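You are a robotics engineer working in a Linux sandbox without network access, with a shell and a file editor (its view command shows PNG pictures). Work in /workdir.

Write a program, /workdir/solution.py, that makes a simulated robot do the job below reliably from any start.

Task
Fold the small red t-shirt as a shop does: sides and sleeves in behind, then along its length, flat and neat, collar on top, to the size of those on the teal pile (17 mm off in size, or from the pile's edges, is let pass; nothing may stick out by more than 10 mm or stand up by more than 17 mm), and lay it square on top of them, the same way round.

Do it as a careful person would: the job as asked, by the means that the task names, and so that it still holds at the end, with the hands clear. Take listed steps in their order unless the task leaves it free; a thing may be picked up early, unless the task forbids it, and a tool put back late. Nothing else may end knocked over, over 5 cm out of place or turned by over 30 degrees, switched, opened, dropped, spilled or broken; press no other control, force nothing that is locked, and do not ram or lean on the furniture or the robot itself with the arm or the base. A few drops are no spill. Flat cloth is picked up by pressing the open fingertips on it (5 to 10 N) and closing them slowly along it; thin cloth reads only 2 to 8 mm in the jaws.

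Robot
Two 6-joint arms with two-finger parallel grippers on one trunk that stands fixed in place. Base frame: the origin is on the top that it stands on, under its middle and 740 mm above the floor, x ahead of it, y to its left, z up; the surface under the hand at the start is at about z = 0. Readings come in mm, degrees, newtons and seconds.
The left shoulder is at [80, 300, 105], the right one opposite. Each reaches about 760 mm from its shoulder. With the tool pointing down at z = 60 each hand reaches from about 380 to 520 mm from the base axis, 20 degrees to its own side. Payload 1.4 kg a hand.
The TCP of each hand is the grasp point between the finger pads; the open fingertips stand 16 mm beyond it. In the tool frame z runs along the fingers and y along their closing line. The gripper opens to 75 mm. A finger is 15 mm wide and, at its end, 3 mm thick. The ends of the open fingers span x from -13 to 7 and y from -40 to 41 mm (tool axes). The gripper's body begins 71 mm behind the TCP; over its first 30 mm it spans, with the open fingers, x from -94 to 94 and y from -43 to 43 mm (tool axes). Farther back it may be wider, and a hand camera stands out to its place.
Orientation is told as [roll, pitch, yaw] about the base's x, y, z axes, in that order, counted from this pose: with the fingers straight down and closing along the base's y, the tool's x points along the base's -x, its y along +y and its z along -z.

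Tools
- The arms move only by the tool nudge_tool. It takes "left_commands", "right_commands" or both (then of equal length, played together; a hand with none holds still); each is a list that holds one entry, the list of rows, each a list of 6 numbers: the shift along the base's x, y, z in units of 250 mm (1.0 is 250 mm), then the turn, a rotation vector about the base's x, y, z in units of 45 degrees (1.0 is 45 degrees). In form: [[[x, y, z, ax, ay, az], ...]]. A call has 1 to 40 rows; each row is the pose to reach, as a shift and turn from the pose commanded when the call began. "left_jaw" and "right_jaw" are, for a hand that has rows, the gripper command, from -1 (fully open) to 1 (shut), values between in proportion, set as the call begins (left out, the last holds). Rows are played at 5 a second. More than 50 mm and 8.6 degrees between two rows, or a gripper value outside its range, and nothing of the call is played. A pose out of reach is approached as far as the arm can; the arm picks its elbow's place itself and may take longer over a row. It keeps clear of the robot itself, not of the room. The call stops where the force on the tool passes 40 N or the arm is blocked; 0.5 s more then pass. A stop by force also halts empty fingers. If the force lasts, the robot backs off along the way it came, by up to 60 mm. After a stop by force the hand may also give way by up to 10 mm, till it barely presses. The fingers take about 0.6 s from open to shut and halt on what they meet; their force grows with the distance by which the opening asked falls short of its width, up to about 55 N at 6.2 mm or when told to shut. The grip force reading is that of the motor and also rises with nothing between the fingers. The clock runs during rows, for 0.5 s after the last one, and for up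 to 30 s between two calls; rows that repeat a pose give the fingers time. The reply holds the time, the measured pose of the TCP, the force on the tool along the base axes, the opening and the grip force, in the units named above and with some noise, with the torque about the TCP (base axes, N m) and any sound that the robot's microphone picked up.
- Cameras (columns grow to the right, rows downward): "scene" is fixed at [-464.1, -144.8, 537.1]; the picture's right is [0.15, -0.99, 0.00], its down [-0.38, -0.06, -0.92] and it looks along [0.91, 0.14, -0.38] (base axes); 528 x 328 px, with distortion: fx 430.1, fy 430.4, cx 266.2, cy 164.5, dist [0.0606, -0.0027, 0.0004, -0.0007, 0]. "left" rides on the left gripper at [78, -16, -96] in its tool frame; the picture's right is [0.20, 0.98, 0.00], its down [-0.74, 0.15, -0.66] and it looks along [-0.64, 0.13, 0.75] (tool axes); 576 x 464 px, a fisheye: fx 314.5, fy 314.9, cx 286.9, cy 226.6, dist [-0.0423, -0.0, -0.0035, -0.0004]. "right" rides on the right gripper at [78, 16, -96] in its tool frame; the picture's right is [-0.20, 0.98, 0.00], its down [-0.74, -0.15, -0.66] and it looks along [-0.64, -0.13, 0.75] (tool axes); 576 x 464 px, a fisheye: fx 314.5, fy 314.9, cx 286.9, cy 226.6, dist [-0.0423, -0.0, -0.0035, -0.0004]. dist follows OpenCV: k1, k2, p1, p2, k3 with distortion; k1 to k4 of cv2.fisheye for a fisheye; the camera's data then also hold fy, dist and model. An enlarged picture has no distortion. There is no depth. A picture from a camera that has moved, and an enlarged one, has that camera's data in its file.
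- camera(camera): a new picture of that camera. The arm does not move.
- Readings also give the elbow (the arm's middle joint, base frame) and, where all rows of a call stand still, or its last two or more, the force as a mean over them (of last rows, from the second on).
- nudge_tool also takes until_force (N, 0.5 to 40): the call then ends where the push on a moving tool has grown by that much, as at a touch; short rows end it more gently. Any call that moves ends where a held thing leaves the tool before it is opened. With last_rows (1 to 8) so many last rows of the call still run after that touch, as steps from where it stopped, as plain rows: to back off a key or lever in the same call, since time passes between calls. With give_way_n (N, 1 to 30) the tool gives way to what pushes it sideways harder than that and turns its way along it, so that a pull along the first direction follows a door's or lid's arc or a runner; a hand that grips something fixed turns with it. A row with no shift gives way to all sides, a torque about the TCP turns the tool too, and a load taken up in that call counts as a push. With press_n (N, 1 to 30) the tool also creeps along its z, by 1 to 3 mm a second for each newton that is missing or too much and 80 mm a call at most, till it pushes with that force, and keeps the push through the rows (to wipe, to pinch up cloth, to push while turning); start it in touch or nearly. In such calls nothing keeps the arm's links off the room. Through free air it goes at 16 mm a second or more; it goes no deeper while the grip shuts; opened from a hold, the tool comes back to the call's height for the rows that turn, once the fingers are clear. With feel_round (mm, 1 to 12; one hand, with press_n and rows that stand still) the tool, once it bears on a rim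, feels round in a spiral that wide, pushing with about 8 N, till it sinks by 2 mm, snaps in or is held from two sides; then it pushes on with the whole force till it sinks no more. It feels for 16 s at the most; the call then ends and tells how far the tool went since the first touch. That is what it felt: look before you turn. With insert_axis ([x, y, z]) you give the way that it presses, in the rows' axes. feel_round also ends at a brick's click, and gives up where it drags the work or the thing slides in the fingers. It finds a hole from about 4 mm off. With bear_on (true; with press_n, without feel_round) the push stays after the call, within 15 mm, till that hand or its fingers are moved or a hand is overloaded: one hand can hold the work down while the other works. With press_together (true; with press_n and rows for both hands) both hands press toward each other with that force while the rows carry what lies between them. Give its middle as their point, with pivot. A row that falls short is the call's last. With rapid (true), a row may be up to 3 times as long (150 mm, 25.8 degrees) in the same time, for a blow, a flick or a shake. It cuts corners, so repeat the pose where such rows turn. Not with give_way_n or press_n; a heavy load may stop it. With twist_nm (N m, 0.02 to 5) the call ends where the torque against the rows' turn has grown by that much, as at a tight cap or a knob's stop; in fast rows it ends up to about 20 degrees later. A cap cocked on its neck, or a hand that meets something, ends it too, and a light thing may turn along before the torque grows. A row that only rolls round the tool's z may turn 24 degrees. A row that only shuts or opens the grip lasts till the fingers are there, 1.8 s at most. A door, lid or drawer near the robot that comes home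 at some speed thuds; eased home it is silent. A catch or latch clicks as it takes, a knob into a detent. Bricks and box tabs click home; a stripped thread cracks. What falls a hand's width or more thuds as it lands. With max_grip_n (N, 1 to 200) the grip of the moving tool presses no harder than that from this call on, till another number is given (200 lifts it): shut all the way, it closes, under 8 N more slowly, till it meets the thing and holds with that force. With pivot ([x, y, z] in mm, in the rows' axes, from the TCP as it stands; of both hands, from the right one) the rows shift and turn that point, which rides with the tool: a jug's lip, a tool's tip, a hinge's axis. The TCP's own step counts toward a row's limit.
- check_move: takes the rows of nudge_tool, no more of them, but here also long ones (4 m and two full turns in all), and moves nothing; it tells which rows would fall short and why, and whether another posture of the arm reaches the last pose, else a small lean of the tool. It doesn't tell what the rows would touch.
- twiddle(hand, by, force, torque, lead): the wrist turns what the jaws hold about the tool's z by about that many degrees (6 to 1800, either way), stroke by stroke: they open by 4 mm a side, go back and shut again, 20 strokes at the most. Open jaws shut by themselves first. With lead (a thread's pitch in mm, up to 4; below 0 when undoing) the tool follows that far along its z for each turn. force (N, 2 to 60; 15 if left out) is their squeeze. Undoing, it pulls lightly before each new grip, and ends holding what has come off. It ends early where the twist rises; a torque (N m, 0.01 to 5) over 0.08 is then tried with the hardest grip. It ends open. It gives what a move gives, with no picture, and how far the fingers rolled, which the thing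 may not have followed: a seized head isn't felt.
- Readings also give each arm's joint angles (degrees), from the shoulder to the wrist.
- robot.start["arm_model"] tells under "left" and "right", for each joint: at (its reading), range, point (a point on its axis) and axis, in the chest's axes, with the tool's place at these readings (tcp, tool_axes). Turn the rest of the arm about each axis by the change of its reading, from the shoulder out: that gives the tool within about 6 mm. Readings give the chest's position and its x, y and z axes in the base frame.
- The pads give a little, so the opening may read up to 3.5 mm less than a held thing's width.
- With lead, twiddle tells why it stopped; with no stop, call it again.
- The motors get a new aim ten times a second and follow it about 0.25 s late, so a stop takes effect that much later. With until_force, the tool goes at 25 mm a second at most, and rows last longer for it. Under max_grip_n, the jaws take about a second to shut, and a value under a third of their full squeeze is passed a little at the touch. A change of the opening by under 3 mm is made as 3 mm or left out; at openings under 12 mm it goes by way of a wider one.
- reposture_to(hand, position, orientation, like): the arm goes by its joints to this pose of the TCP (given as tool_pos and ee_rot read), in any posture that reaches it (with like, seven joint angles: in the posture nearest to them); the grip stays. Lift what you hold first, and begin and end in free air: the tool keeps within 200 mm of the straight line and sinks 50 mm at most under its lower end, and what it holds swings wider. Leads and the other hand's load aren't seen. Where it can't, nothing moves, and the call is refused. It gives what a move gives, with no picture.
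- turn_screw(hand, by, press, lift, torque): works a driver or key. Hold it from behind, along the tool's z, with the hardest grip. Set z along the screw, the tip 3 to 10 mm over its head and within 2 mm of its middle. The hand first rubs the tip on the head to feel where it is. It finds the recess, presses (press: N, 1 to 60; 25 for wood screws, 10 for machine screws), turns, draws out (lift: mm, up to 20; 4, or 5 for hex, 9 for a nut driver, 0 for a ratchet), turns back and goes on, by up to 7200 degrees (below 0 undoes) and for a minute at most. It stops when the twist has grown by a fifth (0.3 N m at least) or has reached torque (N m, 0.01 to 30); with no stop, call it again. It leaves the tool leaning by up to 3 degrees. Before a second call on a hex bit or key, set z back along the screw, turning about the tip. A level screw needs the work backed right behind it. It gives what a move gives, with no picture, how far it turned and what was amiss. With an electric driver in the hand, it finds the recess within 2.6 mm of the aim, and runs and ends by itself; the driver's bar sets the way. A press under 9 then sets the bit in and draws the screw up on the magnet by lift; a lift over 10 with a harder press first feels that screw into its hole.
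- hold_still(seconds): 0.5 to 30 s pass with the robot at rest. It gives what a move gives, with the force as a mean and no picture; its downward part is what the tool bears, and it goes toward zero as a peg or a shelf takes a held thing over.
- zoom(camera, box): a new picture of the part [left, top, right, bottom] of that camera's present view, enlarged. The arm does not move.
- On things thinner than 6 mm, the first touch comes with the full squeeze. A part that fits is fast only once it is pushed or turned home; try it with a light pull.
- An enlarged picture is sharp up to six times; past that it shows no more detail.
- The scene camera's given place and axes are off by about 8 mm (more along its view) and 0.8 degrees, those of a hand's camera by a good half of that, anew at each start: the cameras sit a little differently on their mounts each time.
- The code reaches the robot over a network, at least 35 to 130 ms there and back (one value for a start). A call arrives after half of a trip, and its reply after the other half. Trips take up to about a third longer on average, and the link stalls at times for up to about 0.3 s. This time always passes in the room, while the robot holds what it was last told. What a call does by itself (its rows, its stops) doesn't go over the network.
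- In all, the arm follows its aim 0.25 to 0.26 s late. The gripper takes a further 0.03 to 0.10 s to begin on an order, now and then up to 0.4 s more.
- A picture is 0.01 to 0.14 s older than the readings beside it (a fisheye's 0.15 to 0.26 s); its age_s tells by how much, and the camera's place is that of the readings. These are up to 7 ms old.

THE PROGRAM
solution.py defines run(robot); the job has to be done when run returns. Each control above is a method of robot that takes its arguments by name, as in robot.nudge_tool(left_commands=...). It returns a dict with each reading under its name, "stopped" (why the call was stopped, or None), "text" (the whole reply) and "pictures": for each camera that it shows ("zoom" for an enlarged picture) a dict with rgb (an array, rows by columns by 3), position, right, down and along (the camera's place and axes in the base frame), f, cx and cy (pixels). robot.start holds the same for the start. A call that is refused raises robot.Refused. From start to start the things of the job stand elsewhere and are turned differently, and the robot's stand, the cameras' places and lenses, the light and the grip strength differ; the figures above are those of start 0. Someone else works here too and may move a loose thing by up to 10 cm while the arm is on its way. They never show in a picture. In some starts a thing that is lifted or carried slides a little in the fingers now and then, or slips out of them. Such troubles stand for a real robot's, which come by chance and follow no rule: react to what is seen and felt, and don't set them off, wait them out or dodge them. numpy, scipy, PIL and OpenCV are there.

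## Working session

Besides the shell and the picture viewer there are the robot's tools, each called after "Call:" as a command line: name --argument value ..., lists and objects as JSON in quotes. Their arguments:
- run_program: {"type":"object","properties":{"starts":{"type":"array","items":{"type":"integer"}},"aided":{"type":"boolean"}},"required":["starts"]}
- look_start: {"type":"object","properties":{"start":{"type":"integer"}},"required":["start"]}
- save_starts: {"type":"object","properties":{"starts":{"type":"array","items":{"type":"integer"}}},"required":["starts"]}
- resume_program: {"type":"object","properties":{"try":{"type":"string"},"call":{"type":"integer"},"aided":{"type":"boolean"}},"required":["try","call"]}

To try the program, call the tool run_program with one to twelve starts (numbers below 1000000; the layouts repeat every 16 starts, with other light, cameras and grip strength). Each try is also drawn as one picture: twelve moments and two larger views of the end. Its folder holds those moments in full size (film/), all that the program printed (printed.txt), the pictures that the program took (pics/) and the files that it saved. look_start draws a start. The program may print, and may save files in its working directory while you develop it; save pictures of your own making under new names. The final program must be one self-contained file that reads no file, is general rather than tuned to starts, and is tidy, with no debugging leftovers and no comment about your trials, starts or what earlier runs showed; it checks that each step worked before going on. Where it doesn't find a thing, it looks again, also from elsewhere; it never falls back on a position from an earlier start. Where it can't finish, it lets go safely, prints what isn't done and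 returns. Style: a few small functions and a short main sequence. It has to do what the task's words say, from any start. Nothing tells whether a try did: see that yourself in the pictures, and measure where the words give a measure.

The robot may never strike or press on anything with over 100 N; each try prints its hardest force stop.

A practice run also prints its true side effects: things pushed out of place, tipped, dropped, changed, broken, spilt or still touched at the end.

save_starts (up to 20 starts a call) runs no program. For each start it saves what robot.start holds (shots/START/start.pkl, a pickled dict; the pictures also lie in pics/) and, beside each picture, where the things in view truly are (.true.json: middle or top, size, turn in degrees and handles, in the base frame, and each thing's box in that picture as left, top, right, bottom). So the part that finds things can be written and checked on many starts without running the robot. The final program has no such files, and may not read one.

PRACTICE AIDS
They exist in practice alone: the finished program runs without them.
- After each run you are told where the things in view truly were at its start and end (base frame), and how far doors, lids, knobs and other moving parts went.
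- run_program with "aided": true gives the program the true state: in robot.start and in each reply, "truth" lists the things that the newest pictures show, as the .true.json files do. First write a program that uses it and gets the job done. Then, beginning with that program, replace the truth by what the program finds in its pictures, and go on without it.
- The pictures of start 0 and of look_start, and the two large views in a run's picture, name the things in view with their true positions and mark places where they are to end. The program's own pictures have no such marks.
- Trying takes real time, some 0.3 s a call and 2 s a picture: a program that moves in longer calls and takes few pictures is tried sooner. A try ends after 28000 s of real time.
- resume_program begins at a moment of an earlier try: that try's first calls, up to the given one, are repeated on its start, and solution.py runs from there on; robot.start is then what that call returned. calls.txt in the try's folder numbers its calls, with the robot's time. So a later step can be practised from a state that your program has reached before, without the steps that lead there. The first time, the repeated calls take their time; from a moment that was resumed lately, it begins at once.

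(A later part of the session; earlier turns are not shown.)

View /workdir/v/a.png

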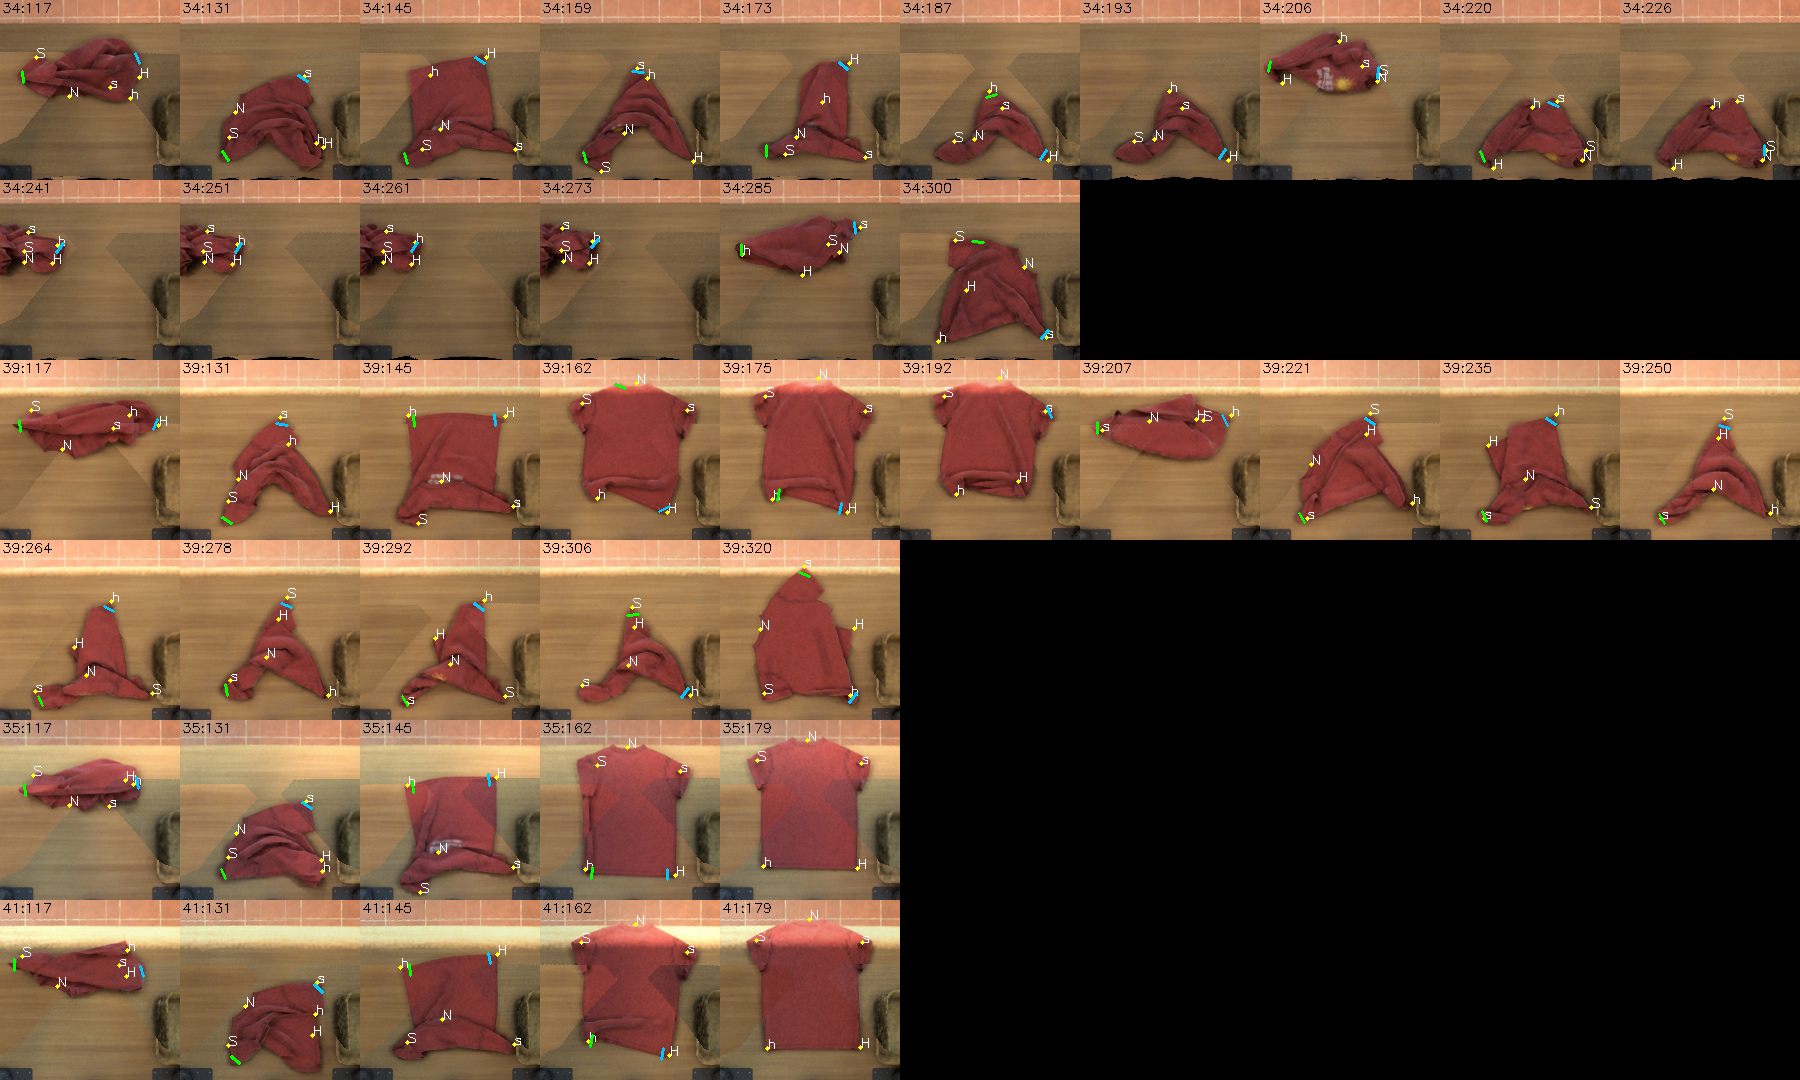

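```bash
cd /workdir && wc -l src/* && cat src/a_arm.py src/b_see.py src/c_find.py
```

```text
  105 src/a_arm.py
  170 src/b_see.py
  162 src/c_find.py
  137 src/d_rig.py
  100 src/e_grip.py
   91 src/f_things.py
  104 src/g_spread.py
  142 src/h_fold.py
   21 src/i_main.py
   49 src/z_dev.py
 1081 total
"""Take the red t-shirt from the basket, spread it, fold it and lay it on the teal pile.

Lengths are in mm and angles in degrees. A pose is a (point, axes) pair in the base frame.
"""
import cv2
import numpy as np
from scipy.spatial.transform import Rotation

HANDS = ("left", "right")
SIDE = {"left": 1.0, "right": -1.0}
X, Y, Z = np.eye(3)


class Failed(Exception):
    """A step did not work out."""


class Missed(Failed):
    """The fingers closed on nothing."""


def wrap(angle):
    return (angle + 180) % 360 - 180


def turn(axis, angle):
    x, y, z = axis
    cross = np.array([[0, -z, y], [z, 0, -x], [-y, x, 0]])
    a = np.radians(angle)
    return np.eye(3) + np.sin(a) * cross + (1 - np.cos(a)) * cross @ cross


def unit(v):
    return v / np.linalg.norm(v, axis=-1, keepdims=True)


def heading(v):
    return np.degrees(np.arctan2(v[1], v[0]))


def along(angle):
    return turn(Z, angle)[:2, 0]


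def at(xy, z):
    return np.array([xy[0], xy[1], z], float)


# ---------------------------------------------------------------- the arms

DOWN = np.diag([-1.0, 1.0, -1.0])
FLANGE = turn(Y, 90)
TOOL = np.array([44, 0, 166.3])
LIMITS = np.array([[-148, 173], [-88, 118], [2, 175], [-88, 88], [2, 178], [-118, 118]])
GIVE = np.array([0, 0.04, 0.02, 0.2, 0.5, 0])    # degrees per N m of gravity load
PLAY = np.array([0, 0.37, 0, 0.08, 0.05, 0])     # backlash that this load takes up
TOUCH = 16                                       # the TCP's height with the fingertips on the table


def other(hand):
    return HANDS[hand == "left"]


def base(hand):
    return np.array([60, 300 * SIDE[hand], 105])


def chain(hand, q):
    """The joints' axes, a point on each, and the tool's pose at these joint angles."""
    s = SIDE[hand]
    links = [(-s * Z, q[0], [20, 0, 0]), (Y, q[1], [0, 0, 264]), (Y, q[2] - 90, [245, 0, 60]),
             (Y, q[3], [74, 0, 0]), (s * Z, q[4] - 90, [0, 0, 0]), (-s * X, q[5], FLANGE @ TOOL)]
    p, R, axes, points = base(hand), np.eye(3), [], []
    for axis, angle, link in links:
        axes.append(R @ axis)
        points.append(p)
        R = R @ turn(axis, angle)
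        p = p + R @ link
    return np.array(axes), np.array(points), p, R @ FLANGE


def inverse(hand, p, R):
    """Joint angles of a pose, limits aside; None where the arm is too short."""
    wrist = p - R @ TOOL - base(hand)
    M = turn(Z, -heading(wrist)) @ R @ FLANGE.T
    pitch, yaw = np.arctan2(-M[2, 0], M[0, 0]), np.arcsin(np.clip(M[1, 0], -1, 1))
    roll = np.arctan2(-M[1, 2], M[1, 1])
    out, up = np.hypot(*wrist[:2]) - 20 - 74 * np.cos(pitch), wrist[2] + 74 * np.sin(pitch)
    span, fore = np.hypot(out, up), np.hypot(245, 60)
    if not 60 < span < 264 + fore - 8:
        return None
    shoulder = np.arctan2(out, up) - np.arccos((264 ** 2 + span ** 2 - fore ** 2) / (528 * span))
    elbow = np.pi - np.arccos((264 ** 2 + fore ** 2 - span ** 2) / (528 * fore)) + np.arctan2(60, 245)
    s = SIDE[hand]
    q = np.degrees([0, shoulder, elbow, pitch - shoulder - elbow, s * yaw, -s * roll])
    return q + [-s * heading(wrist), 0, 0, 90, 90, 0]


def sag(hand, q):
    """How far gravity bends each joint beyond its reading."""
    axes, points, _, R = chain(hand, q)
    centres = np.vstack([(points[1:4] + points[2:5]) / 2, points[4] + R @ [0, 0, 20], points[4] + R @ [30, 0, 80]])
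    weights = np.outer([11.8, 9.8, 4.4, 3.9, 6.9], -Z / 1000)
    load = np.array([0] + [np.cross(centres[j:] - points[j + 1], weights[j:]).sum(0) @ axes[j + 1] for j in range(5)])
    return GIVE * load + PLAY * np.tanh(load / 0.05)


# ---------------------------------------------------------------- pictures

GRIPPER = np.array([(-97, -87), (-267, 73), (-227, 173), (-187, 240), (183, 240), (218, 153), (208, 78), (91, -55),
                    (63, -32), (43, 123), (-17, 123), (-37, 153), (-107, 148), (-82, 23), (-67, -72)]) / 314.5


class Photo:
    """A hand camera's picture; place() sets where the camera truly was."""

    def __init__(self, hand, q, picture):
        self.hand, self.q, self.sag, self.rgb = hand, q, sag(hand, q), picture["rgb"]
        self.focal = np.array([picture["f"], picture["fy"]])
        self.centre = np.array([picture["cx"], picture["cy"]])
        self.lens = np.r_[picture["dist"][::-1], 1]
        p, R = chain(hand, q)[2:]
        self.mount = R.T @ (picture["position"] - p), R.T @ np.c_[picture["right"], picture["down"], picture["along"]]
        self.clear = np.zeros(self.rgb.shape[:2], np.uint8)
        cv2.circle(self.clear, self.centre.astype(int), int(0.98 * self.focal[0]), 1, -1)
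        cv2.fillPoly(self.clear, [(GRIPPER * [SIDE[hand], 1] * self.focal + self.centre).astype(np.int32)], 0)

    def place(self, error):
        """error: six joint offsets, then the mount's shift and turn. Also sets how the camera moves with these."""
        axes, points, p, R = chain(self.hand, self.q + self.sag + error[:6])
        self.eye = p + R @ (self.mount[0] + error[6:9])
        self.axes = R @ self.mount[1] @ Rotation.from_rotvec(error[9:], degrees=True).as_matrix()
        self.slope = np.block([[np.radians(axes.T), 0 * R, np.radians(self.axes)],
                               [np.radians(np.cross(axes, self.eye - points).T), R, 0 * R]])
        return self

    def rays(self, pixels):
        xy = (pixels - self.centre) / self.focal
        angle = bent = np.linalg.norm(xy, axis=1) + 1e-9
        for _ in range(6):
            angle = bent / np.polyval(self.lens, angle ** 2)
        return np.c_[xy * (np.sin(angle) / bent)[:, None], np.cos(angle)]

    def sample(self, points):
        """The colours at a grid of points, and which of them are in clear view."""
        local = (points - self.eye) @ self.axes
        off = np.hypot(local[..., 0], local[..., 1]) + 1e-9
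        angle = np.minimum(np.arctan2(off, local[..., 2]), 1.3)
        scale = angle * np.polyval(self.lens, angle ** 2) / off
        pixels = (local[..., :2] * scale[..., None] * self.focal + self.centre).astype(np.float32)
        return (cv2.remap(self.rgb, pixels, None, cv2.INTER_LINEAR).astype(np.float32),
                cv2.remap(self.clear, pixels, None, cv2.INTER_NEAREST) > 0)


def grid(centre, size, z, step=2.0):
    """Points on a level plane; rows run along x and columns along y."""
    x, y = (np.arange(c - s / 2, c + s / 2, step) for c, s in zip(centre, size))
    return np.stack(np.meshgrid(x, y, [z], indexing="ij"), -1)[:, :, 0]


def tint(rgb):
    """Hue in degrees from red, and saturation."""
    r, g, b = np.moveaxis(cv2.GaussianBlur(rgb, (0, 0), 0.6), -1, 0)
    top = np.maximum(np.maximum(r, g), b)
    return np.degrees(np.arctan2(1.732 * (g - b), 2 * r - g - b)), 1 - np.minimum(np.minimum(r, g), b) / (top + 1e-3)


def is_red(rgb):
    hue, saturation = tint(rgb)
    return (hue > -25) & (hue < np.where(rgb[..., 0] > 245, 20, 12)) & (saturation > 0.28)


def is_teal(rgb):
    hue, saturation = tint(rgb)
    return (np.abs(hue) > 120) & (saturation > 0.2) & (rgb[..., 1] > 0.8 * rgb[..., 2])


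def vote(photos, points, test):
    """Where the pictures that see a point clearly agree that it passes the test, and where any of them sees it."""
    yes, seen = np.zeros(points.shape[:2]), np.zeros(points.shape[:2])
    for photo in photos:
        rgb, clear = photo.sample(points)
        weight = clear * (unit(photo.eye - points)[..., 2] ** 6)
        yes += weight * test(rgb)
        seen += weight
    return yes > 0.5 * seen, seen > 0.02


def patch(mask):
    """The largest patch of a mask with its holes filled."""
    mask = cv2.morphologyEx(mask.astype(np.uint8), cv2.MORPH_OPEN, np.ones((3, 3)))
    outlines = cv2.findContours(cv2.morphologyEx(mask, cv2.MORPH_CLOSE, np.ones((3, 3))), cv2.RETR_EXTERNAL, cv2.CHAIN_APPROX_NONE)[0]
    filled = np.zeros_like(mask)
    if outlines:
        cv2.drawContours(filled, [max(outlines, key=cv2.contourArea)], -1, 1, -1)
    return filled > 0


# ---------------------------------------------------------------- calibration

ERROR_SPREAD = np.tile([1.2, 0.6, 0.8, 2.5, 1.7, 2.2, 3.5, 3.5, 3.5, 0.3, 0.3, 0.3], 2)


def match_features(photos):
    """Rows of (photo, other photo, ray, other ray) for points that both show."""
    sift, found, rows = cv2.SIFT_create(1000, contrastThreshold=0.012), [], []
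    for photo in photos:
        points, marks = sift.detectAndCompute(cv2.cvtColor(photo.rgb, cv2.COLOR_RGB2GRAY), photo.clear)
        if len(points) > 20:
            found.append((photos.index(photo), photo.rays(cv2.KeyPoint_convert(points)), np.sqrt(marks / marks.sum(1, keepdims=True))))
    for n, (i, rays, marks) in enumerate(found):
        for j, other_rays, other_marks in found[:n]:
            likeness, each = marks @ other_marks.T, np.arange(len(rays))
            best = likeness.argmax(1)
            good, score = likeness.argmax(0)[best] == each, likeness[each, best]
            likeness[each, best] = 0
            skew = np.cross(rays @ photos[i].axes.T, other_rays[best] @ photos[j].axes.T) @ unit(photos[i].eye - photos[j].eye)
            good &= (1 - score < 0.6 * (1 - likeness.max(1))) & (np.abs(skew) < 0.17)
            if good.sum() >= 8:
                rows += [np.r_[i, j, a, b] for a, b in zip(rays[good], other_rays[best[good]])]
    return rows


def match_grain(photos):
    """The same for patches of the table's grain that both arms see."""
    points, views, rows = grid((350, 50), (500, 700), 0), [], []
    for i, photo in enumerate(photos):
        rgb, clear = photo.sample(points)
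        grain = cv2.GaussianBlur(np.log(rgb[..., 1] + rgb[..., 2] + 10), (0, 0), 1.5, sigmaY=0.6)
        grain -= cv2.GaussianBlur(grain, (0, 0), 4)
        clear &= (np.abs(grain) < 0.06) & (unit(photo.eye - points)[..., 2] > 0.7)
        views.append((i, photo, grain * clear, cv2.blur(clear.astype(np.float32), (40, 40)) > 0.98))
    for i, left, grain, clear in (v for v in views if v[1].hand == "left"):
        for j, right, other_grain, other_clear in (v for v in views if v[1].hand == "right"):
            for r, c in 34 + 20 * np.argwhere((clear & other_clear)[34:-34:20, 34:-34:20]):
                fit = cv2.matchTemplate(other_grain[r - 34:r + 34, c - 20:c + 20], grain[r - 20:r + 20, c - 20:c + 20], cv2.TM_CCOEFF_NORMED)[:, 0]
                k = fit.argmax()
                if fit[k] > 0.6 and 0 < k < 28:
                    shift = 2 * (k - 14) + (fit[k - 1] - fit[k + 1]) / (fit[k - 1] - 2 * fit[k] + fit[k + 1])
                    rows.append(np.r_[i, j, unit(points[r, c] - left.eye) @ left.axes, unit(points[r, c] + shift * X - right.eye) @ right.axes])
    return rows


def fit_errors(photos, rows):
    """Joint offsets and camera mounts that make matched rays meet and keep the fingertips' height as it is read."""
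    rows, errors = np.array(rows), np.zeros(24)
    i, j = rows[:, :2].T.astype(int)
    part = {"left": slice(0, 12), "right": slice(12, 24)}
    for tolerance in (20, 10, 5, 3, 2, 2, 2, 2, 1, 1):
        slopes = np.zeros((len(photos), 6, 24))
        for photo, slope in zip(photos, slopes):
            slope[:, part[photo.hand]] = photo.place(errors[part[photo.hand]]).slope
        eyes, axes = np.array([p.eye for p in photos]), np.array([p.axes for p in photos])
        a, b = np.einsum("nij,nj->ni", axes[i], rows[:, 2:5]), np.einsum("nij,nj->ni", axes[j], rows[:, 5:])
        apart = np.linalg.norm(eyes[i] - eyes[j], axis=1, keepdims=True)
        line, normal = (eyes[i] - eyes[j]) / apart, np.cross(a, b)
        skew, by_a, by_b = (normal * line).sum(1), np.cross(b, line), np.cross(line, a)
        by_eye = (normal - skew[:, None] * line) / apart
        to_pixels = 314 / np.sqrt((by_a ** 2 + by_b ** 2).sum(1) + 1e-4)
        J = to_pixels[:, None] * (np.einsum("nk,nkp->np", np.c_[np.cross(a, by_a), by_eye], slopes[i])
                                  + np.einsum("nk,nkp->np", np.c_[np.cross(b, by_b), -by_eye], slopes[j]))
        miss = skew * to_pixels
        weight = 1 / (1 + (miss / tolerance) ** 2) / max(2, tolerance) ** 2
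        H, g = J.T @ (J * weight[:, None]) + np.diag(ERROR_SPREAD ** -2), J.T @ (weight * miss) + errors / ERROR_SPREAD ** 2
        for hand in HANDS:
            for x, y, sunk in ((250, 170, 0), (420, 150, -2)):
                q = inverse(hand, np.array([x, y * SIDE[hand], 0]), DOWN)
                joint_axes, points, p, _ = chain(hand, q + sag(hand, q) + errors[part[hand]][:6])
                row = np.zeros(24)
                row[part[hand]][:6] = np.radians(np.cross(joint_axes, p - points)[:, 2])
                H, g = H + np.outer(row, row) / 2, g + row * (p[2] - sunk) / 2
        errors = errors - np.linalg.solve(H, g)
    for photo in photos:
        photo.place(errors[part[photo.hand]])
    return {hand: errors[part[hand]] for hand in HANDS}, np.median(np.abs(miss))


# ---------------------------------------------------------------- basket and pile

BASKET, RIM, RIM_CONTRAST = np.array([215.0, 233.0]), 55, 0.025
PILE, PILE_TOP = np.array([229.0, 189.0]), 42


class Frame:
    """Level axes: u along a heading from an origin, v to its left."""

    def __init__(self, origin, angle):
        self.origin, self.angle, self.axes = np.array(origin, float), wrap(angle), turn(Z, angle)[:2, :2]

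    def __call__(self, u, v):
        return self.origin + self.axes @ [u, v]

    def local(self, points):
        return (points[..., :2] - self.origin) @ self.axes

    def near(self, other, distance, angle):
        return np.linalg.norm(self.origin - other.origin) < distance and abs(wrap(self.angle - other.angle)) < angle


def find_basket(photos):
    """The frame of the rim, a thin light ridge on all four sides; None if it is not in view."""
    points, total, count = grid((320, -200), (700, 820), RIM), 0, 1e-6
    for photo in photos:
        rgb, clear = photo.sample(points)
        clear &= ~is_red(rgb) & (unit(photo.eye - points)[..., 2] > 0.7)
        light = np.log(rgb.sum(-1) + 30) * clear
        total += clear * np.clip(light - cv2.GaussianBlur(light, (0, 0), 3) / (cv2.GaussianBlur(clear * 1.0, (0, 0), 3) + 1e-6), -0.1, 0.1)
        count += clear
    relief, local, best = (total / count).astype(np.float32), grid((0, 0), (322, 322), 0)[..., :2] + 1, (RIM_CONTRAST, None)
    for yaw in range(-44, 45, 2):
        u, v = np.moveaxis(Frame((0, 0), yaw).local(local), -1, 0)
        walls = []
        for out, aside, size in (u, v, BASKET[0]), (-u, v, BASKET[0]), (v, u, BASKET[1]), (-v, u, BASKET[1]):
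            depth = np.where(np.abs(aside) < 88, size / 2 - out, -99)
            band = np.exp(-(depth / 3.5) ** 2) - np.exp(-((np.abs(depth) - 10) / 7) ** 2) / 4
            walls.append(cv2.matchTemplate(relief, band.astype(np.float32), cv2.TM_CCORR) / band[band > 0].sum())
        fit = np.average(np.sort(walls, axis=0), axis=0, weights=(3, 3, 1, 1))
        r, c = np.unravel_index(fit.argmax(), fit.shape)
        if fit[r, c] > best[0]:
            best = fit[r, c], Frame(points[r + 80, c + 80, :2], yaw)
    note("   BASKET", round(float(best[0]), 3), best[1] and I([*best[1].origin, best[1].angle]))
    return best[1]


def find_pile(photos):
    """The frame of the pile, with u from its collar to its fold; None if it is not in full view."""
    points = grid((320, 420), (700, 900), PILE_TOP - 10)
    teal = vote(photos, points, is_teal)[0]
    red = patch(vote(photos, points, is_red)[0])
    top = patch(teal) if patch(teal).sum() > 0.2 * PILE.prod() else patch(teal | red)
    if not top.any():
        return None
    centre, size, yaw = cv2.minAreaRect(points[top][:, :2].astype(np.float32))
    note("   PILE", I(centre), round(yaw), I(size))
    if np.abs(np.sort(size)[::-1] - PILE).max() > 35:
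        return None
    return Frame(centre, (yaw + 90 * (size[0] < size[1]) + 90) % 180 - 90)


# ---------------------------------------------------------------- the shirt's outline

VIEW = (350, 40), (640, 1080)
TABLE = grid(*VIEW, 0)
HALF = np.array([(0, 160), (266, 160), (255, 180), (362, 205), (405, 122), (430, 55), (418, 0)], float)
OUTLINE = np.vstack([HALF, HALF[-2::-1] * [1, -1]])    # u from the hem to the collar, v to the left of that


class Shirt:
    """The red cloth as these pictures show it at this height."""

    def __init__(self, photos, z=4):
        red = vote(photos, grid(*VIEW, z), is_red)[0]
        self.mask = patch(red)
        self.points = TABLE[self.mask][:, :2]
        self.shows_print = np.count_nonzero(cv2.erode(self.mask.astype(np.uint8), np.ones((7, 7))) & ~red) > 150

    def tip(self, far):
        """The spot at which to pinch the tip where far is greatest, and the heading in which that tip points."""
        tip = self.points[far.argmax()]
        away = np.linalg.norm(self.points - tip, axis=1)
        return self.points[away < 32].mean(0), heading(tip - self.points[away < 70].mean(0))

    def flap(self):
        """The tip that sticks out farthest from the bulk of the cloth."""
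        depth = depth_in(self.mask)
        return self.tip(-depth_in(depth >= min(44, 0.7 * depth.max()))[self.mask])

    def edge(self, start, angle):
        """The point where the cloth ends on the way from start along this heading."""
        u, v = Frame(start, angle).local(self.points).T
        return start + along(angle) * (u[np.abs(v) < 5].max(initial=0) + 1)

    def corner(self, hem, side):
        """The hem's corner on this side of its frame."""
        u, v = hem.local(self.points).T
        return self.points[(side * v - u - 99 * (u > 70)).argmax()]

    def hem(self):
        """The frame of a stretch of the outline that runs like the hem and the two sides; None if there is none."""
        outline = cv2.findContours(self.mask.astype(np.uint8), cv2.RETR_EXTERNAL, cv2.CHAIN_APPROX_NONE)[0][0]
        columns, rows = cv2.approxPolyDP(outline, 2, True)[:, 0].T
        outline = np.append(TABLE[rows, columns, :2] @ [1, 1j], TABLE[rows[0], columns[0], :2] @ [1, 1j])
        run, best = np.r_[0, np.cumsum(np.abs(np.diff(outline)))], (12.5, None)
        for width in (290, 305, 320):
            way = np.linspace(0, 280 + width, 60)
            model = np.interp(way, [0, 140, 140 + width, 280 + width], np.array([140, 0, 0, 140]) + 0.5j * width * np.array([1, 1, -1, -1]))
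            parts = np.interp(np.arange(0, run[-1], 4)[:, None] + way, run, outline, period=run[-1])
            turns = np.exp(1j * np.angle(parts @ (model - model.mean()).conj()))
            origins = parts - turns[:, None] * model
            k = origins.std(1).argmin()
            if origins[k].std() < best[0]:
                best = origins[k].std(), Frame((origins[k].mean().real, origins[k].mean().imag), np.angle(turns[k], deg=True))
        return best[1]


def depth_in(mask, step=2.0):
    """How far each cell lies inside the mask; below zero outside it."""
    inside, outside = (cv2.distanceTransform(m.astype(np.uint8), cv2.DIST_L2, 5) for m in (mask, ~mask))
    return step * np.where(mask, inside - 0.5, 0.5 - outside)


def shape_depth(points, frame):
    """How far each of a grid's points lies inside the flat shirt in this frame."""
    corners = (OUTLINE @ frame.axes.T + frame.origin - points[0, 0, :2]) / (points[1, 0, 0] - points[0, 0, 0])
    mask = cv2.fillPoly(np.zeros(points.shape[:2], np.uint8), [np.round(16 * corners[:, ::-1]).astype(np.int32)], 1, shift=4)
    return depth_in(mask > 0, points[1, 0, 0] - points[0, 0, 0])


def fit_outline(mask, part=lambda u, v: True, about=0.0):
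    """The frame in which this part of the flat shirt's outline best follows the mask's edge, and how well (up to 1)."""
    points, best = grid((2, 2), (964, 964), 0, 4.0), (-1, None)
    image = np.pad(cv2.resize(mask.astype(np.float32), None, fx=0.5, fy=0.5, interpolation=cv2.INTER_AREA), 120)

    def trial(angle):
        frame = Frame((0, 0), angle)
        depth = shape_depth(points, frame)
        edge = depth * np.exp(-(depth / 12) ** 2) * part(*np.moveaxis(frame.local(points), -1, 0))
        fit = cv2.matchTemplate(image, edge.astype(np.float32), cv2.TM_CCORR) / edge[edge > 0].sum()
        r, c = np.unravel_index(fit.argmax(), fit.shape)
        return fit[r, c], Frame(TABLE[0, 0, :2] + [4 * r + 1, 4 * c + 1], angle)

    best = max(map(trial, about + np.arange(-18, 19, 6)), key=lambda t: t[0])
    return max(map(trial, best[1].angle + np.arange(-4, 4.1, 0.5)), key=lambda t: t[0])


def heights(photos, centre, size, levels):
    """The height of the cloth over a grid: the level at which its weave looks alike in all pictures."""
    likeness = []
    for z in levels:
        weaves = []
        for photo in photos:
            rgb, clear = photo.sample(grid(centre, size, z))
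            light = np.log(rgb.sum(-1) + 20)
            weave = cv2.GaussianBlur(light, (0, 0), 0.5) - cv2.GaussianBlur(light, (0, 0), 2.5)
            weaves.append(clear * weave / np.sqrt(cv2.GaussianBlur(weave ** 2, (0, 0), 2) + 2e-5))
        likeness.append(cv2.GaussianBlur(sum(weaves) ** 2 - sum(weave ** 2 for weave in weaves), (0, 0), 4))
    return cv2.medianBlur(levels[np.argmax(likeness, 0)].astype(np.float32), 5)
```

```bash
cd /workdir && cat src/d_rig.py src/e_grip.py src/f_things.py
```

```text
# ---------------------------------------------------------------- moving and looking

CAMERA = np.array([78, 0, -96])
ABOVE = [-10, 68, 82, 51, 89]
SURVEY = [[5, 0, 80, 70, 80, 30], [6, 2, 73, 81, 54, 91], [-20, -12, 75, 81, 60, 90], [0, 20, 70, 75, 60, 100],
          [10, 28, 65, 40, 75, 0], [15, -25, 90, 70, 95, 0], [-15, -20, 110, 35, 55, 60],
          [-10, 20, 65, 60, 115, -90], [-35, 10, 80, 55, 125, -60], [-65, -15, 79, 81, 75, 99]]
OPEN = 75


class Rig:
    """The robot, with its readings corrected by the calibration."""

    def __init__(self, robot):
        self.robot, self.state = robot, dict(robot.start)
        self.errors = {hand: np.zeros(12) for hand in HANDS}
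        self.aim = {hand: np.zeros(3) for hand in HANDS}

    def reading(self, hand):
        return np.delete(self.state[hand + "_joint angles"], 2)

    def place(self, hand):
        q = self.reading(hand)
        return chain(hand, q + sag(hand, q) + self.errors[hand][:6])[2]

    def holds(self, hand):
        return 0.8 < self.state[hand + "_width"] < 25

    def joints(self, hand, p, R):
        """The readings at which the tool has this pose; None where it can't take it."""
        q = inverse(hand, p, R)
        camera = p + R @ CAMERA
        if q is None or (camera[2] < 260 and np.hypot(*(camera - base(hand))[:2]) < 108):
            return None
        q = q - self.errors[hand][:6]
        return q - sag(hand, q) if np.all((q > LIMITS[:, 0] + 3) & (q < LIMITS[:, 1] - 3)) else None

    def upright(self, hand, stop):
        """The joints for a stop: x, y, z, yaw, and the degrees by which the tool's top tilts toward x and y.

        The tool leans in or out beyond that as little as the reach needs.
        """
        p, yaw, tilt = np.array(stop[:3], float), stop[3], np.r_[stop[4:], 0, 0]
        out = heading(p - base(hand))
        roll = 110 + np.degrees(TOOL[0] / np.hypot(*(p - base(hand))[:2])) / 2
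        R = Rotation.from_rotvec([-tilt[1], tilt[0], 0], degrees=True).as_matrix() @ turn(Z, out + np.clip(yaw - out, -roll, roll)) @ DOWN
        for lean in sorted(range(-39, 112, 3), key=abs):
            q = self.joints(hand, p, turn(at(along(out - 90), 0), lean) @ R)
            if q is not None:
                return q
        raise Failed(f"the {hand} hand does not reach {p.round()}")

    def nudge(self, rows, jaws=None, **options):
        for hand in rows:
            options[hand + "_commands"] = [np.array(rows[hand], float).tolist()]
            if jaws is not None:
                options[hand + "_jaw"] = 1 - 2 * jaws / OPEN
        self.state.update(self.robot.nudge_tool(**options))

    def stay(self, hands, rows=1, **options):
        self.nudge({hand: np.zeros((rows, 6)) for hand in hands}, **options)

    def follow(self, routes, step=45, **options):
        """Play equally long lists of joint angles, in rows no longer than step."""
        hands = list(routes)
        stops = np.array([[self.reading(hand), *routes[hand]] for hand in hands]).swapaxes(0, 1)
        poses = [[chain(hand, q)[2:] for hand, q in zip(hands, stops[0])]]
        for a, b in zip(stops, stops[1:]):
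            for count in range(1, 200):
                part = [[chain(hand, q)[2:] for hand, q in zip(hands, a + (b - a) * (k + 1) / count)] for k in range(count)]
                if all(np.linalg.norm(p - p0) < step and np.trace(R @ R0.T) > 1 + 2 * np.cos(np.radians(8.3))
                       for before, after in zip(poses[-1:] + part, part) for (p0, R0), (p, R) in zip(before, after)):
                    break
            poses += part
        for first in range(0, len(poses) - 1, 40):
            self.nudge({hand: [np.r_[(row[n][0] - poses[first][n][0]) / 250,
                                     Rotation.from_matrix(row[n][1] @ poses[first][n][1].T).as_rotvec(degrees=True) / 45]
                               for row in poses[first + 1:first + 41]] for n, hand in enumerate(hands)}, **options)
            if self.state["stopped"]:
                raise Failed(self.state["stopped"])
        for hand, (p, _) in zip(hands, poses[-1]):
            if np.linalg.norm(self.state[hand + "_tool_pos"] - p) > 60:
                raise Failed(f"the {hand} arm stopped short of {p.round()}")

    def go(self, paths, **options):
        """Move the hands together from stop to stop, by their joints."""
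        self.follow({hand: [self.upright(hand, stop) for stop in path] for hand, path in paths.items()}, **options)
        self.aim.update({hand: np.r_[path[-1], 0, 0][3:6] for hand, path in paths.items()})

    def carry(self, paths, step=45, **options):
        """The same along straight legs."""
        stops = np.array([[np.r_[self.place(hand), self.aim[hand]], *(np.r_[stop, 0, 0][:6] for stop in path)]
                          for hand, path in paths.items()]).swapaxes(0, 1)
        counts = np.linalg.norm(np.diff(stops, axis=0)[..., :3], axis=2).max(1) // (step - 5) + 1
        fine = np.vstack([np.linspace(a, b, int(count) + 1)[1:] for a, b, count in zip(stops, stops[1:], counts)])
        self.go(dict(zip(paths, fine.swapaxes(0, 1))), step=step, **options)

    def photo(self, hand):
        picture = self.robot.camera(camera=hand)["pictures"][hand]
        return Photo(hand, self.reading(hand), picture).place(self.errors[hand])

    def look(self, postures):
        """Pictures from these joint angles, with the hands open."""
        self.follow({hand: [q, q, q] for hand, q in postures.items()}, jaws=OPEN)
        return [self.photo(hand) for hand in postures]

    def look_at(self, hand, target, swings=(-50, -25, 0)):
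        """Pictures from high above this point, which lies in the part of the view that the fingers leave clear."""
        self.withdraw([other(hand)])
        swing = -45 - SIDE[hand] * heading(at(target, 0) - base(hand))
        return [photo for more in swings for photo in self.look({hand: [np.clip(swing + more, -135, 10), *ABOVE]})]

    def withdraw(self, hands):
        """Take these hands up and out of the way."""
        for hand in hands:
            if np.abs(self.reading(hand)[1:] - ABOVE).max() > 6 or self.reading(hand)[0] > -30:
                self.follow({hand: [[-35, *ABOVE]]})

    def search(self, hand, near, find):
        """The frame of a thing that is expected near this point; if it is not seen there, the hand looks all round."""
        for swings in (-50, -25, 0), range(-85, 36, 24):
            found = find(self.look_at(hand, near, swings))
            if found:
                return found
        raise Failed(f"{find.__name__} sees nothing")


def calibrate(rig):
    """Look round with both hands and work out from the pictures how far the readings are off."""
    photos = [photo for q in SURVEY for photo in rig.look({hand: q for hand in HANDS})]
    rows = match_features(photos)
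    if len(rows) < 300:
        raise Failed("the pictures show too little to calibrate the arms")
    fit_errors(photos, rows)
    rig.errors = fit_errors(photos, rows + 3 * match_grain(photos))[0]


# ---------------------------------------------------------------- pinching cloth

def overview(rig, z=4):
    shirt = Shirt(rig.look({hand: [3, *ABOVE] for hand in HANDS}), z)
    if len(shirt.points) < 2000:
        raise Failed("the shirt is not on the table")
    return shirt


def grip_at(rig, hand, spot, closing, twist=0.0, tilt=(0, 0)):
    """The stop for a pinch that closes nearly along this heading, with both fingertips on the table and room to twist."""
    out, options = heading(at(spot, 0) - base(hand)), []
    for roll in range(-114, 115, 3):
        stop = np.r_[spot, TOUCH, out + roll, tilt]
        try:
            R = chain(hand, rig.upright(hand, stop) + rig.errors[hand][:6])[3]
        except Failed:
            continue
        askew = abs((out + roll - closing) % 180 - 90)
        uneven = abs(R[2, 1] + np.radians(along(out + roll + 90) @ tilt))
        options.append((askew + 500 * max(uneven - 0.04, 0) + 0.3 * max(abs(roll + twist) - 90, 0) + 60 * (1 + R[2, 2]), stop))
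    if not options:
        raise Failed(f"the {hand} hand does not reach {spot.round()}")
    return min(options, key=lambda option: option[0])[1]


def raised(hand, stop, z):
    """This stop at another height; high up, also far enough ahead of the arm's own base."""
    x, y = base(hand)[:2]
    ahead = x + np.sqrt(max(0, 215 ** 2 - (stop[1] - y) ** 2)) if z > 100 else 0
    return np.r_[max(stop[0], ahead), stop[1], z, stop[3:]]


def aside(hand, stop):
    """A stop well above this one, on the hand's own side of the table."""
    return raised(hand, np.r_[stop[0], SIDE[hand] * max(SIDE[hand] * stop[1], 155), stop[2:]], max(stop[2], 170))


def press(rig, hands, force):
    """Press the fingertips down till they sink no farther."""
    for _ in range(5):
        before = {hand: rig.place(hand)[2] for hand in hands}
        rig.stay(hands, rows=4, press_n=force)
        if all(before[hand] - rig.place(hand)[2] < 2 for hand in hands):
            break


def pinch(rig, grips, opening=44, height=0):
    """Press the open fingertips on cloth of about this height at these stops, and close them."""
    if len(grips) == 2 and grips["left"][1] - grips["right"][1] < 100:
        raise Failed("the arms would cross")
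    rig.withdraw(set(HANDS) - set(grips))
    rig.go({hand: [aside(hand, stop), raised(hand, stop, 110 + height), raised(hand, stop, 65 + height)] for hand, stop in grips.items()}, jaws=opening)
    rig.carry({hand: [stop + np.r_[(10 + height) * np.tan(np.radians(stop[4:])), 10 + height, 0, 0, 0]] for hand, stop in grips.items()}, step=30)
    press(rig, grips, 6)
    rig.stay(grips, jaws=0, press_n=6)
    if not all(map(rig.holds, grips)):
        let_go(rig, grips)
        raise Missed("the fingers closed on nothing")


def check_hold(rig, hands):
    for hand in hands:
        if not rig.holds(hand):
            raise Failed(f"the cloth slipped from the {hand} hand")


def let_go(rig, hands, opening=40, away=None):
    """Open the fingers and draw them out along their length, or by this shift."""
    rig.stay(hands, jaws=opening)
    stops = {hand: np.r_[rig.place(hand) + (-35 * chain(hand, rig.reading(hand))[3][:, 2] if away is None else away), rig.aim[hand]] for hand in hands}
    rig.carry({hand: [stop, raised(hand, stop, max(stop[2] + 20, 110)), aside(hand, stop)] for hand, stop in stops.items()})


def insist(step, rig, *arguments):
    """Do a step; where its pinch misses, do it again with a fresh look and the pinch farther in."""
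    for deeper in 0, 4, 9:
        try:
            return step(rig, *arguments, deeper)
        except Missed:
            note("   MISSED")
            continue
    raise Failed("the fingers keep missing the cloth")


def release(rig):
    """After a failure: put down what hangs from a hand, and open both."""
    holding = [hand for hand in HANDS if rig.holds(hand) and rig.place(hand)[2] > 110]
    if len(holding) == 2:
        rig.stay(["left"], jaws=OPEN)
        rig.carry({"left": [aside("left", np.r_[rig.place("left") + [0, 90, 30], rig.aim["left"]])]})
    if holding:
        rig.withdraw([other(holding[-1])])
        trail(rig, holding[-1], 1)
    low = [hand for hand in HANDS if rig.place(hand)[2] < 160]
    if low:
        let_go(rig, low)
    return bool(holding)


# ---------------------------------------------------------------- moving basket and pile

UNLOADING, PARKING = Frame((232, -268), 0), Frame((232, -322), 0)
STACKING = Frame((375, 208), 0)


def slide_basket(rig, basket, goal):
    """Take the basket by its right wall and slide it to the goal frame."""
    grip, end = (frame(0, 4 - BASKET[1] / 2) for frame in (basket, goal))
    rig.go({"right": [(*grip, z, basket.angle) for z in (190, 140)]}, jaws=52)
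    rig.carry({"right": [(*grip, RIM - 12, basket.angle)]}, step=30)
    rig.stay(["right"], jaws=0)
    if rig.holds("right"):
        for _ in range(2):
            rig.carry({"right": [(*end, RIM - 12, goal.angle)]}, step=25)
    rig.stay(["right"], jaws=44)
    rig.carry({"right": [(*rig.place("right")[:2], 190, *rig.aim["right"])]})


def move_basket(rig, near, goal):
    """Bring the basket to the goal frame. Returns where it stood."""
    home = basket = rig.search("right", near, find_basket)
    for _ in range(4):
        if basket.near(goal, 20, 10):
            return home
        if not basket.near(goal, 45, 20):
            home = basket
        try:
            slide_basket(rig, basket, goal)
        except Failed:
            let_go(rig, ["right"])
        basket = rig.search("right", goal.origin, find_basket)
    raise Failed("the basket would not move")


def push_pile(rig, pile, side, goal):
    """Push the pile toward its heading plus side with the open fingertips, as near to the goal frame as one push gets it."""
    length = (goal.origin - pile.origin) @ along(pile.angle + side)
    twist = np.clip(wrap(goal.angle - pile.angle), -length / 6, length / 6)
    course = Frame(pile.origin, pile.angle + side + twist / 2)
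    far, across = course.local(goal.origin)
    end, reach = course(far, np.clip(across, -far / 5, far / 5)), PILE[side // 90 % 2] / 2 + 10
    flip = 180 * (along(course.angle) @ (course(far / 2 - reach, 0) - base("left")[:2]) < 0)

    def stop(done, gap, z):
        now = Frame(pile.origin + done * (end - pile.origin), pile.angle + side + done * twist)
        return np.r_[now(-reach - gap, -200 * twist / length), z, wrap(now.angle + flip), -12 * along(now.angle)]

    low = TOUCH + 15
    rig.go({"left": [raised("left", stop(0, 24, 0), 190), stop(0, 24, 100)]}, jaws=OPEN)
    rig.carry({"left": [stop(0, 24, low), stop(0, 0, low)]}, step=25)
    rig.carry({"left": [stop(1, 0, low)]}, step=22)
    rig.carry({"left": [stop(1, 25, low), stop(1, 32, 100), raised("left", stop(1, 32, 0), 190)]})
    return end


def move_pile(rig, pile, goal, distance, angle):
    """Push the pile to the goal frame: along x, clear of the left arm's base, then along y. Returns where it is."""
    for _ in range(7):
        if pile.near(goal, distance, angle):
            return pile
        x, y = goal.origin - pile.origin
        ahead = max(goal.origin[0], 265) - pile.origin[0] if abs(y) > distance else x
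        if abs(ahead) > distance and 180 < np.linalg.norm(pile(-150 * np.sign(ahead), 0) - base("left")[:2]) < 500:
            side, stage = 180 * (ahead < 0), Frame(pile.origin + [ahead, 0], 0 if abs(y) > distance else goal.angle)
        elif abs(y) > 260:
            side, stage = int(90 * np.sign(y)), Frame(pile.origin + [ahead, y - 130 * np.sign(y)], 0)
        else:
            side, stage = int(90 * np.sign(y)), goal
        if (stage.origin - pile.origin) @ along(pile.angle + side) < 8:
            break
        pile = rig.search("left", push_pile(rig, pile, side, stage), find_pile)
    if not pile.near(goal, 1.6 * distance, 1.6 * angle):
        raise Failed("the pile would not move")
    return pile


def return_pile(rig, pile, home):
    """Push the pile back to where it stood, as nearly as the left arm's base leaves room for the hand."""
    goal = Frame(home.origin + [np.clip(240 - home.origin[0], 0, 20), 0], home.angle - np.clip(home.angle / 3, -10, 10))
    move_pile(rig, rig.search("left", pile.origin, find_pile), goal, 15, 8)


def clear_pile(rig, near):
    """Push the pile to the left if it is in the way of the spread shirt. Returns where it stood and where it is."""
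    pile = rig.search("left", near, find_pile)
    if pile.origin[1] > 420:
        return pile, pile
    return pile, rig.search("left", push_pile(rig, pile, 90, Frame(pile(0, 465 - pile.origin[1]), 0)), find_pile)
```

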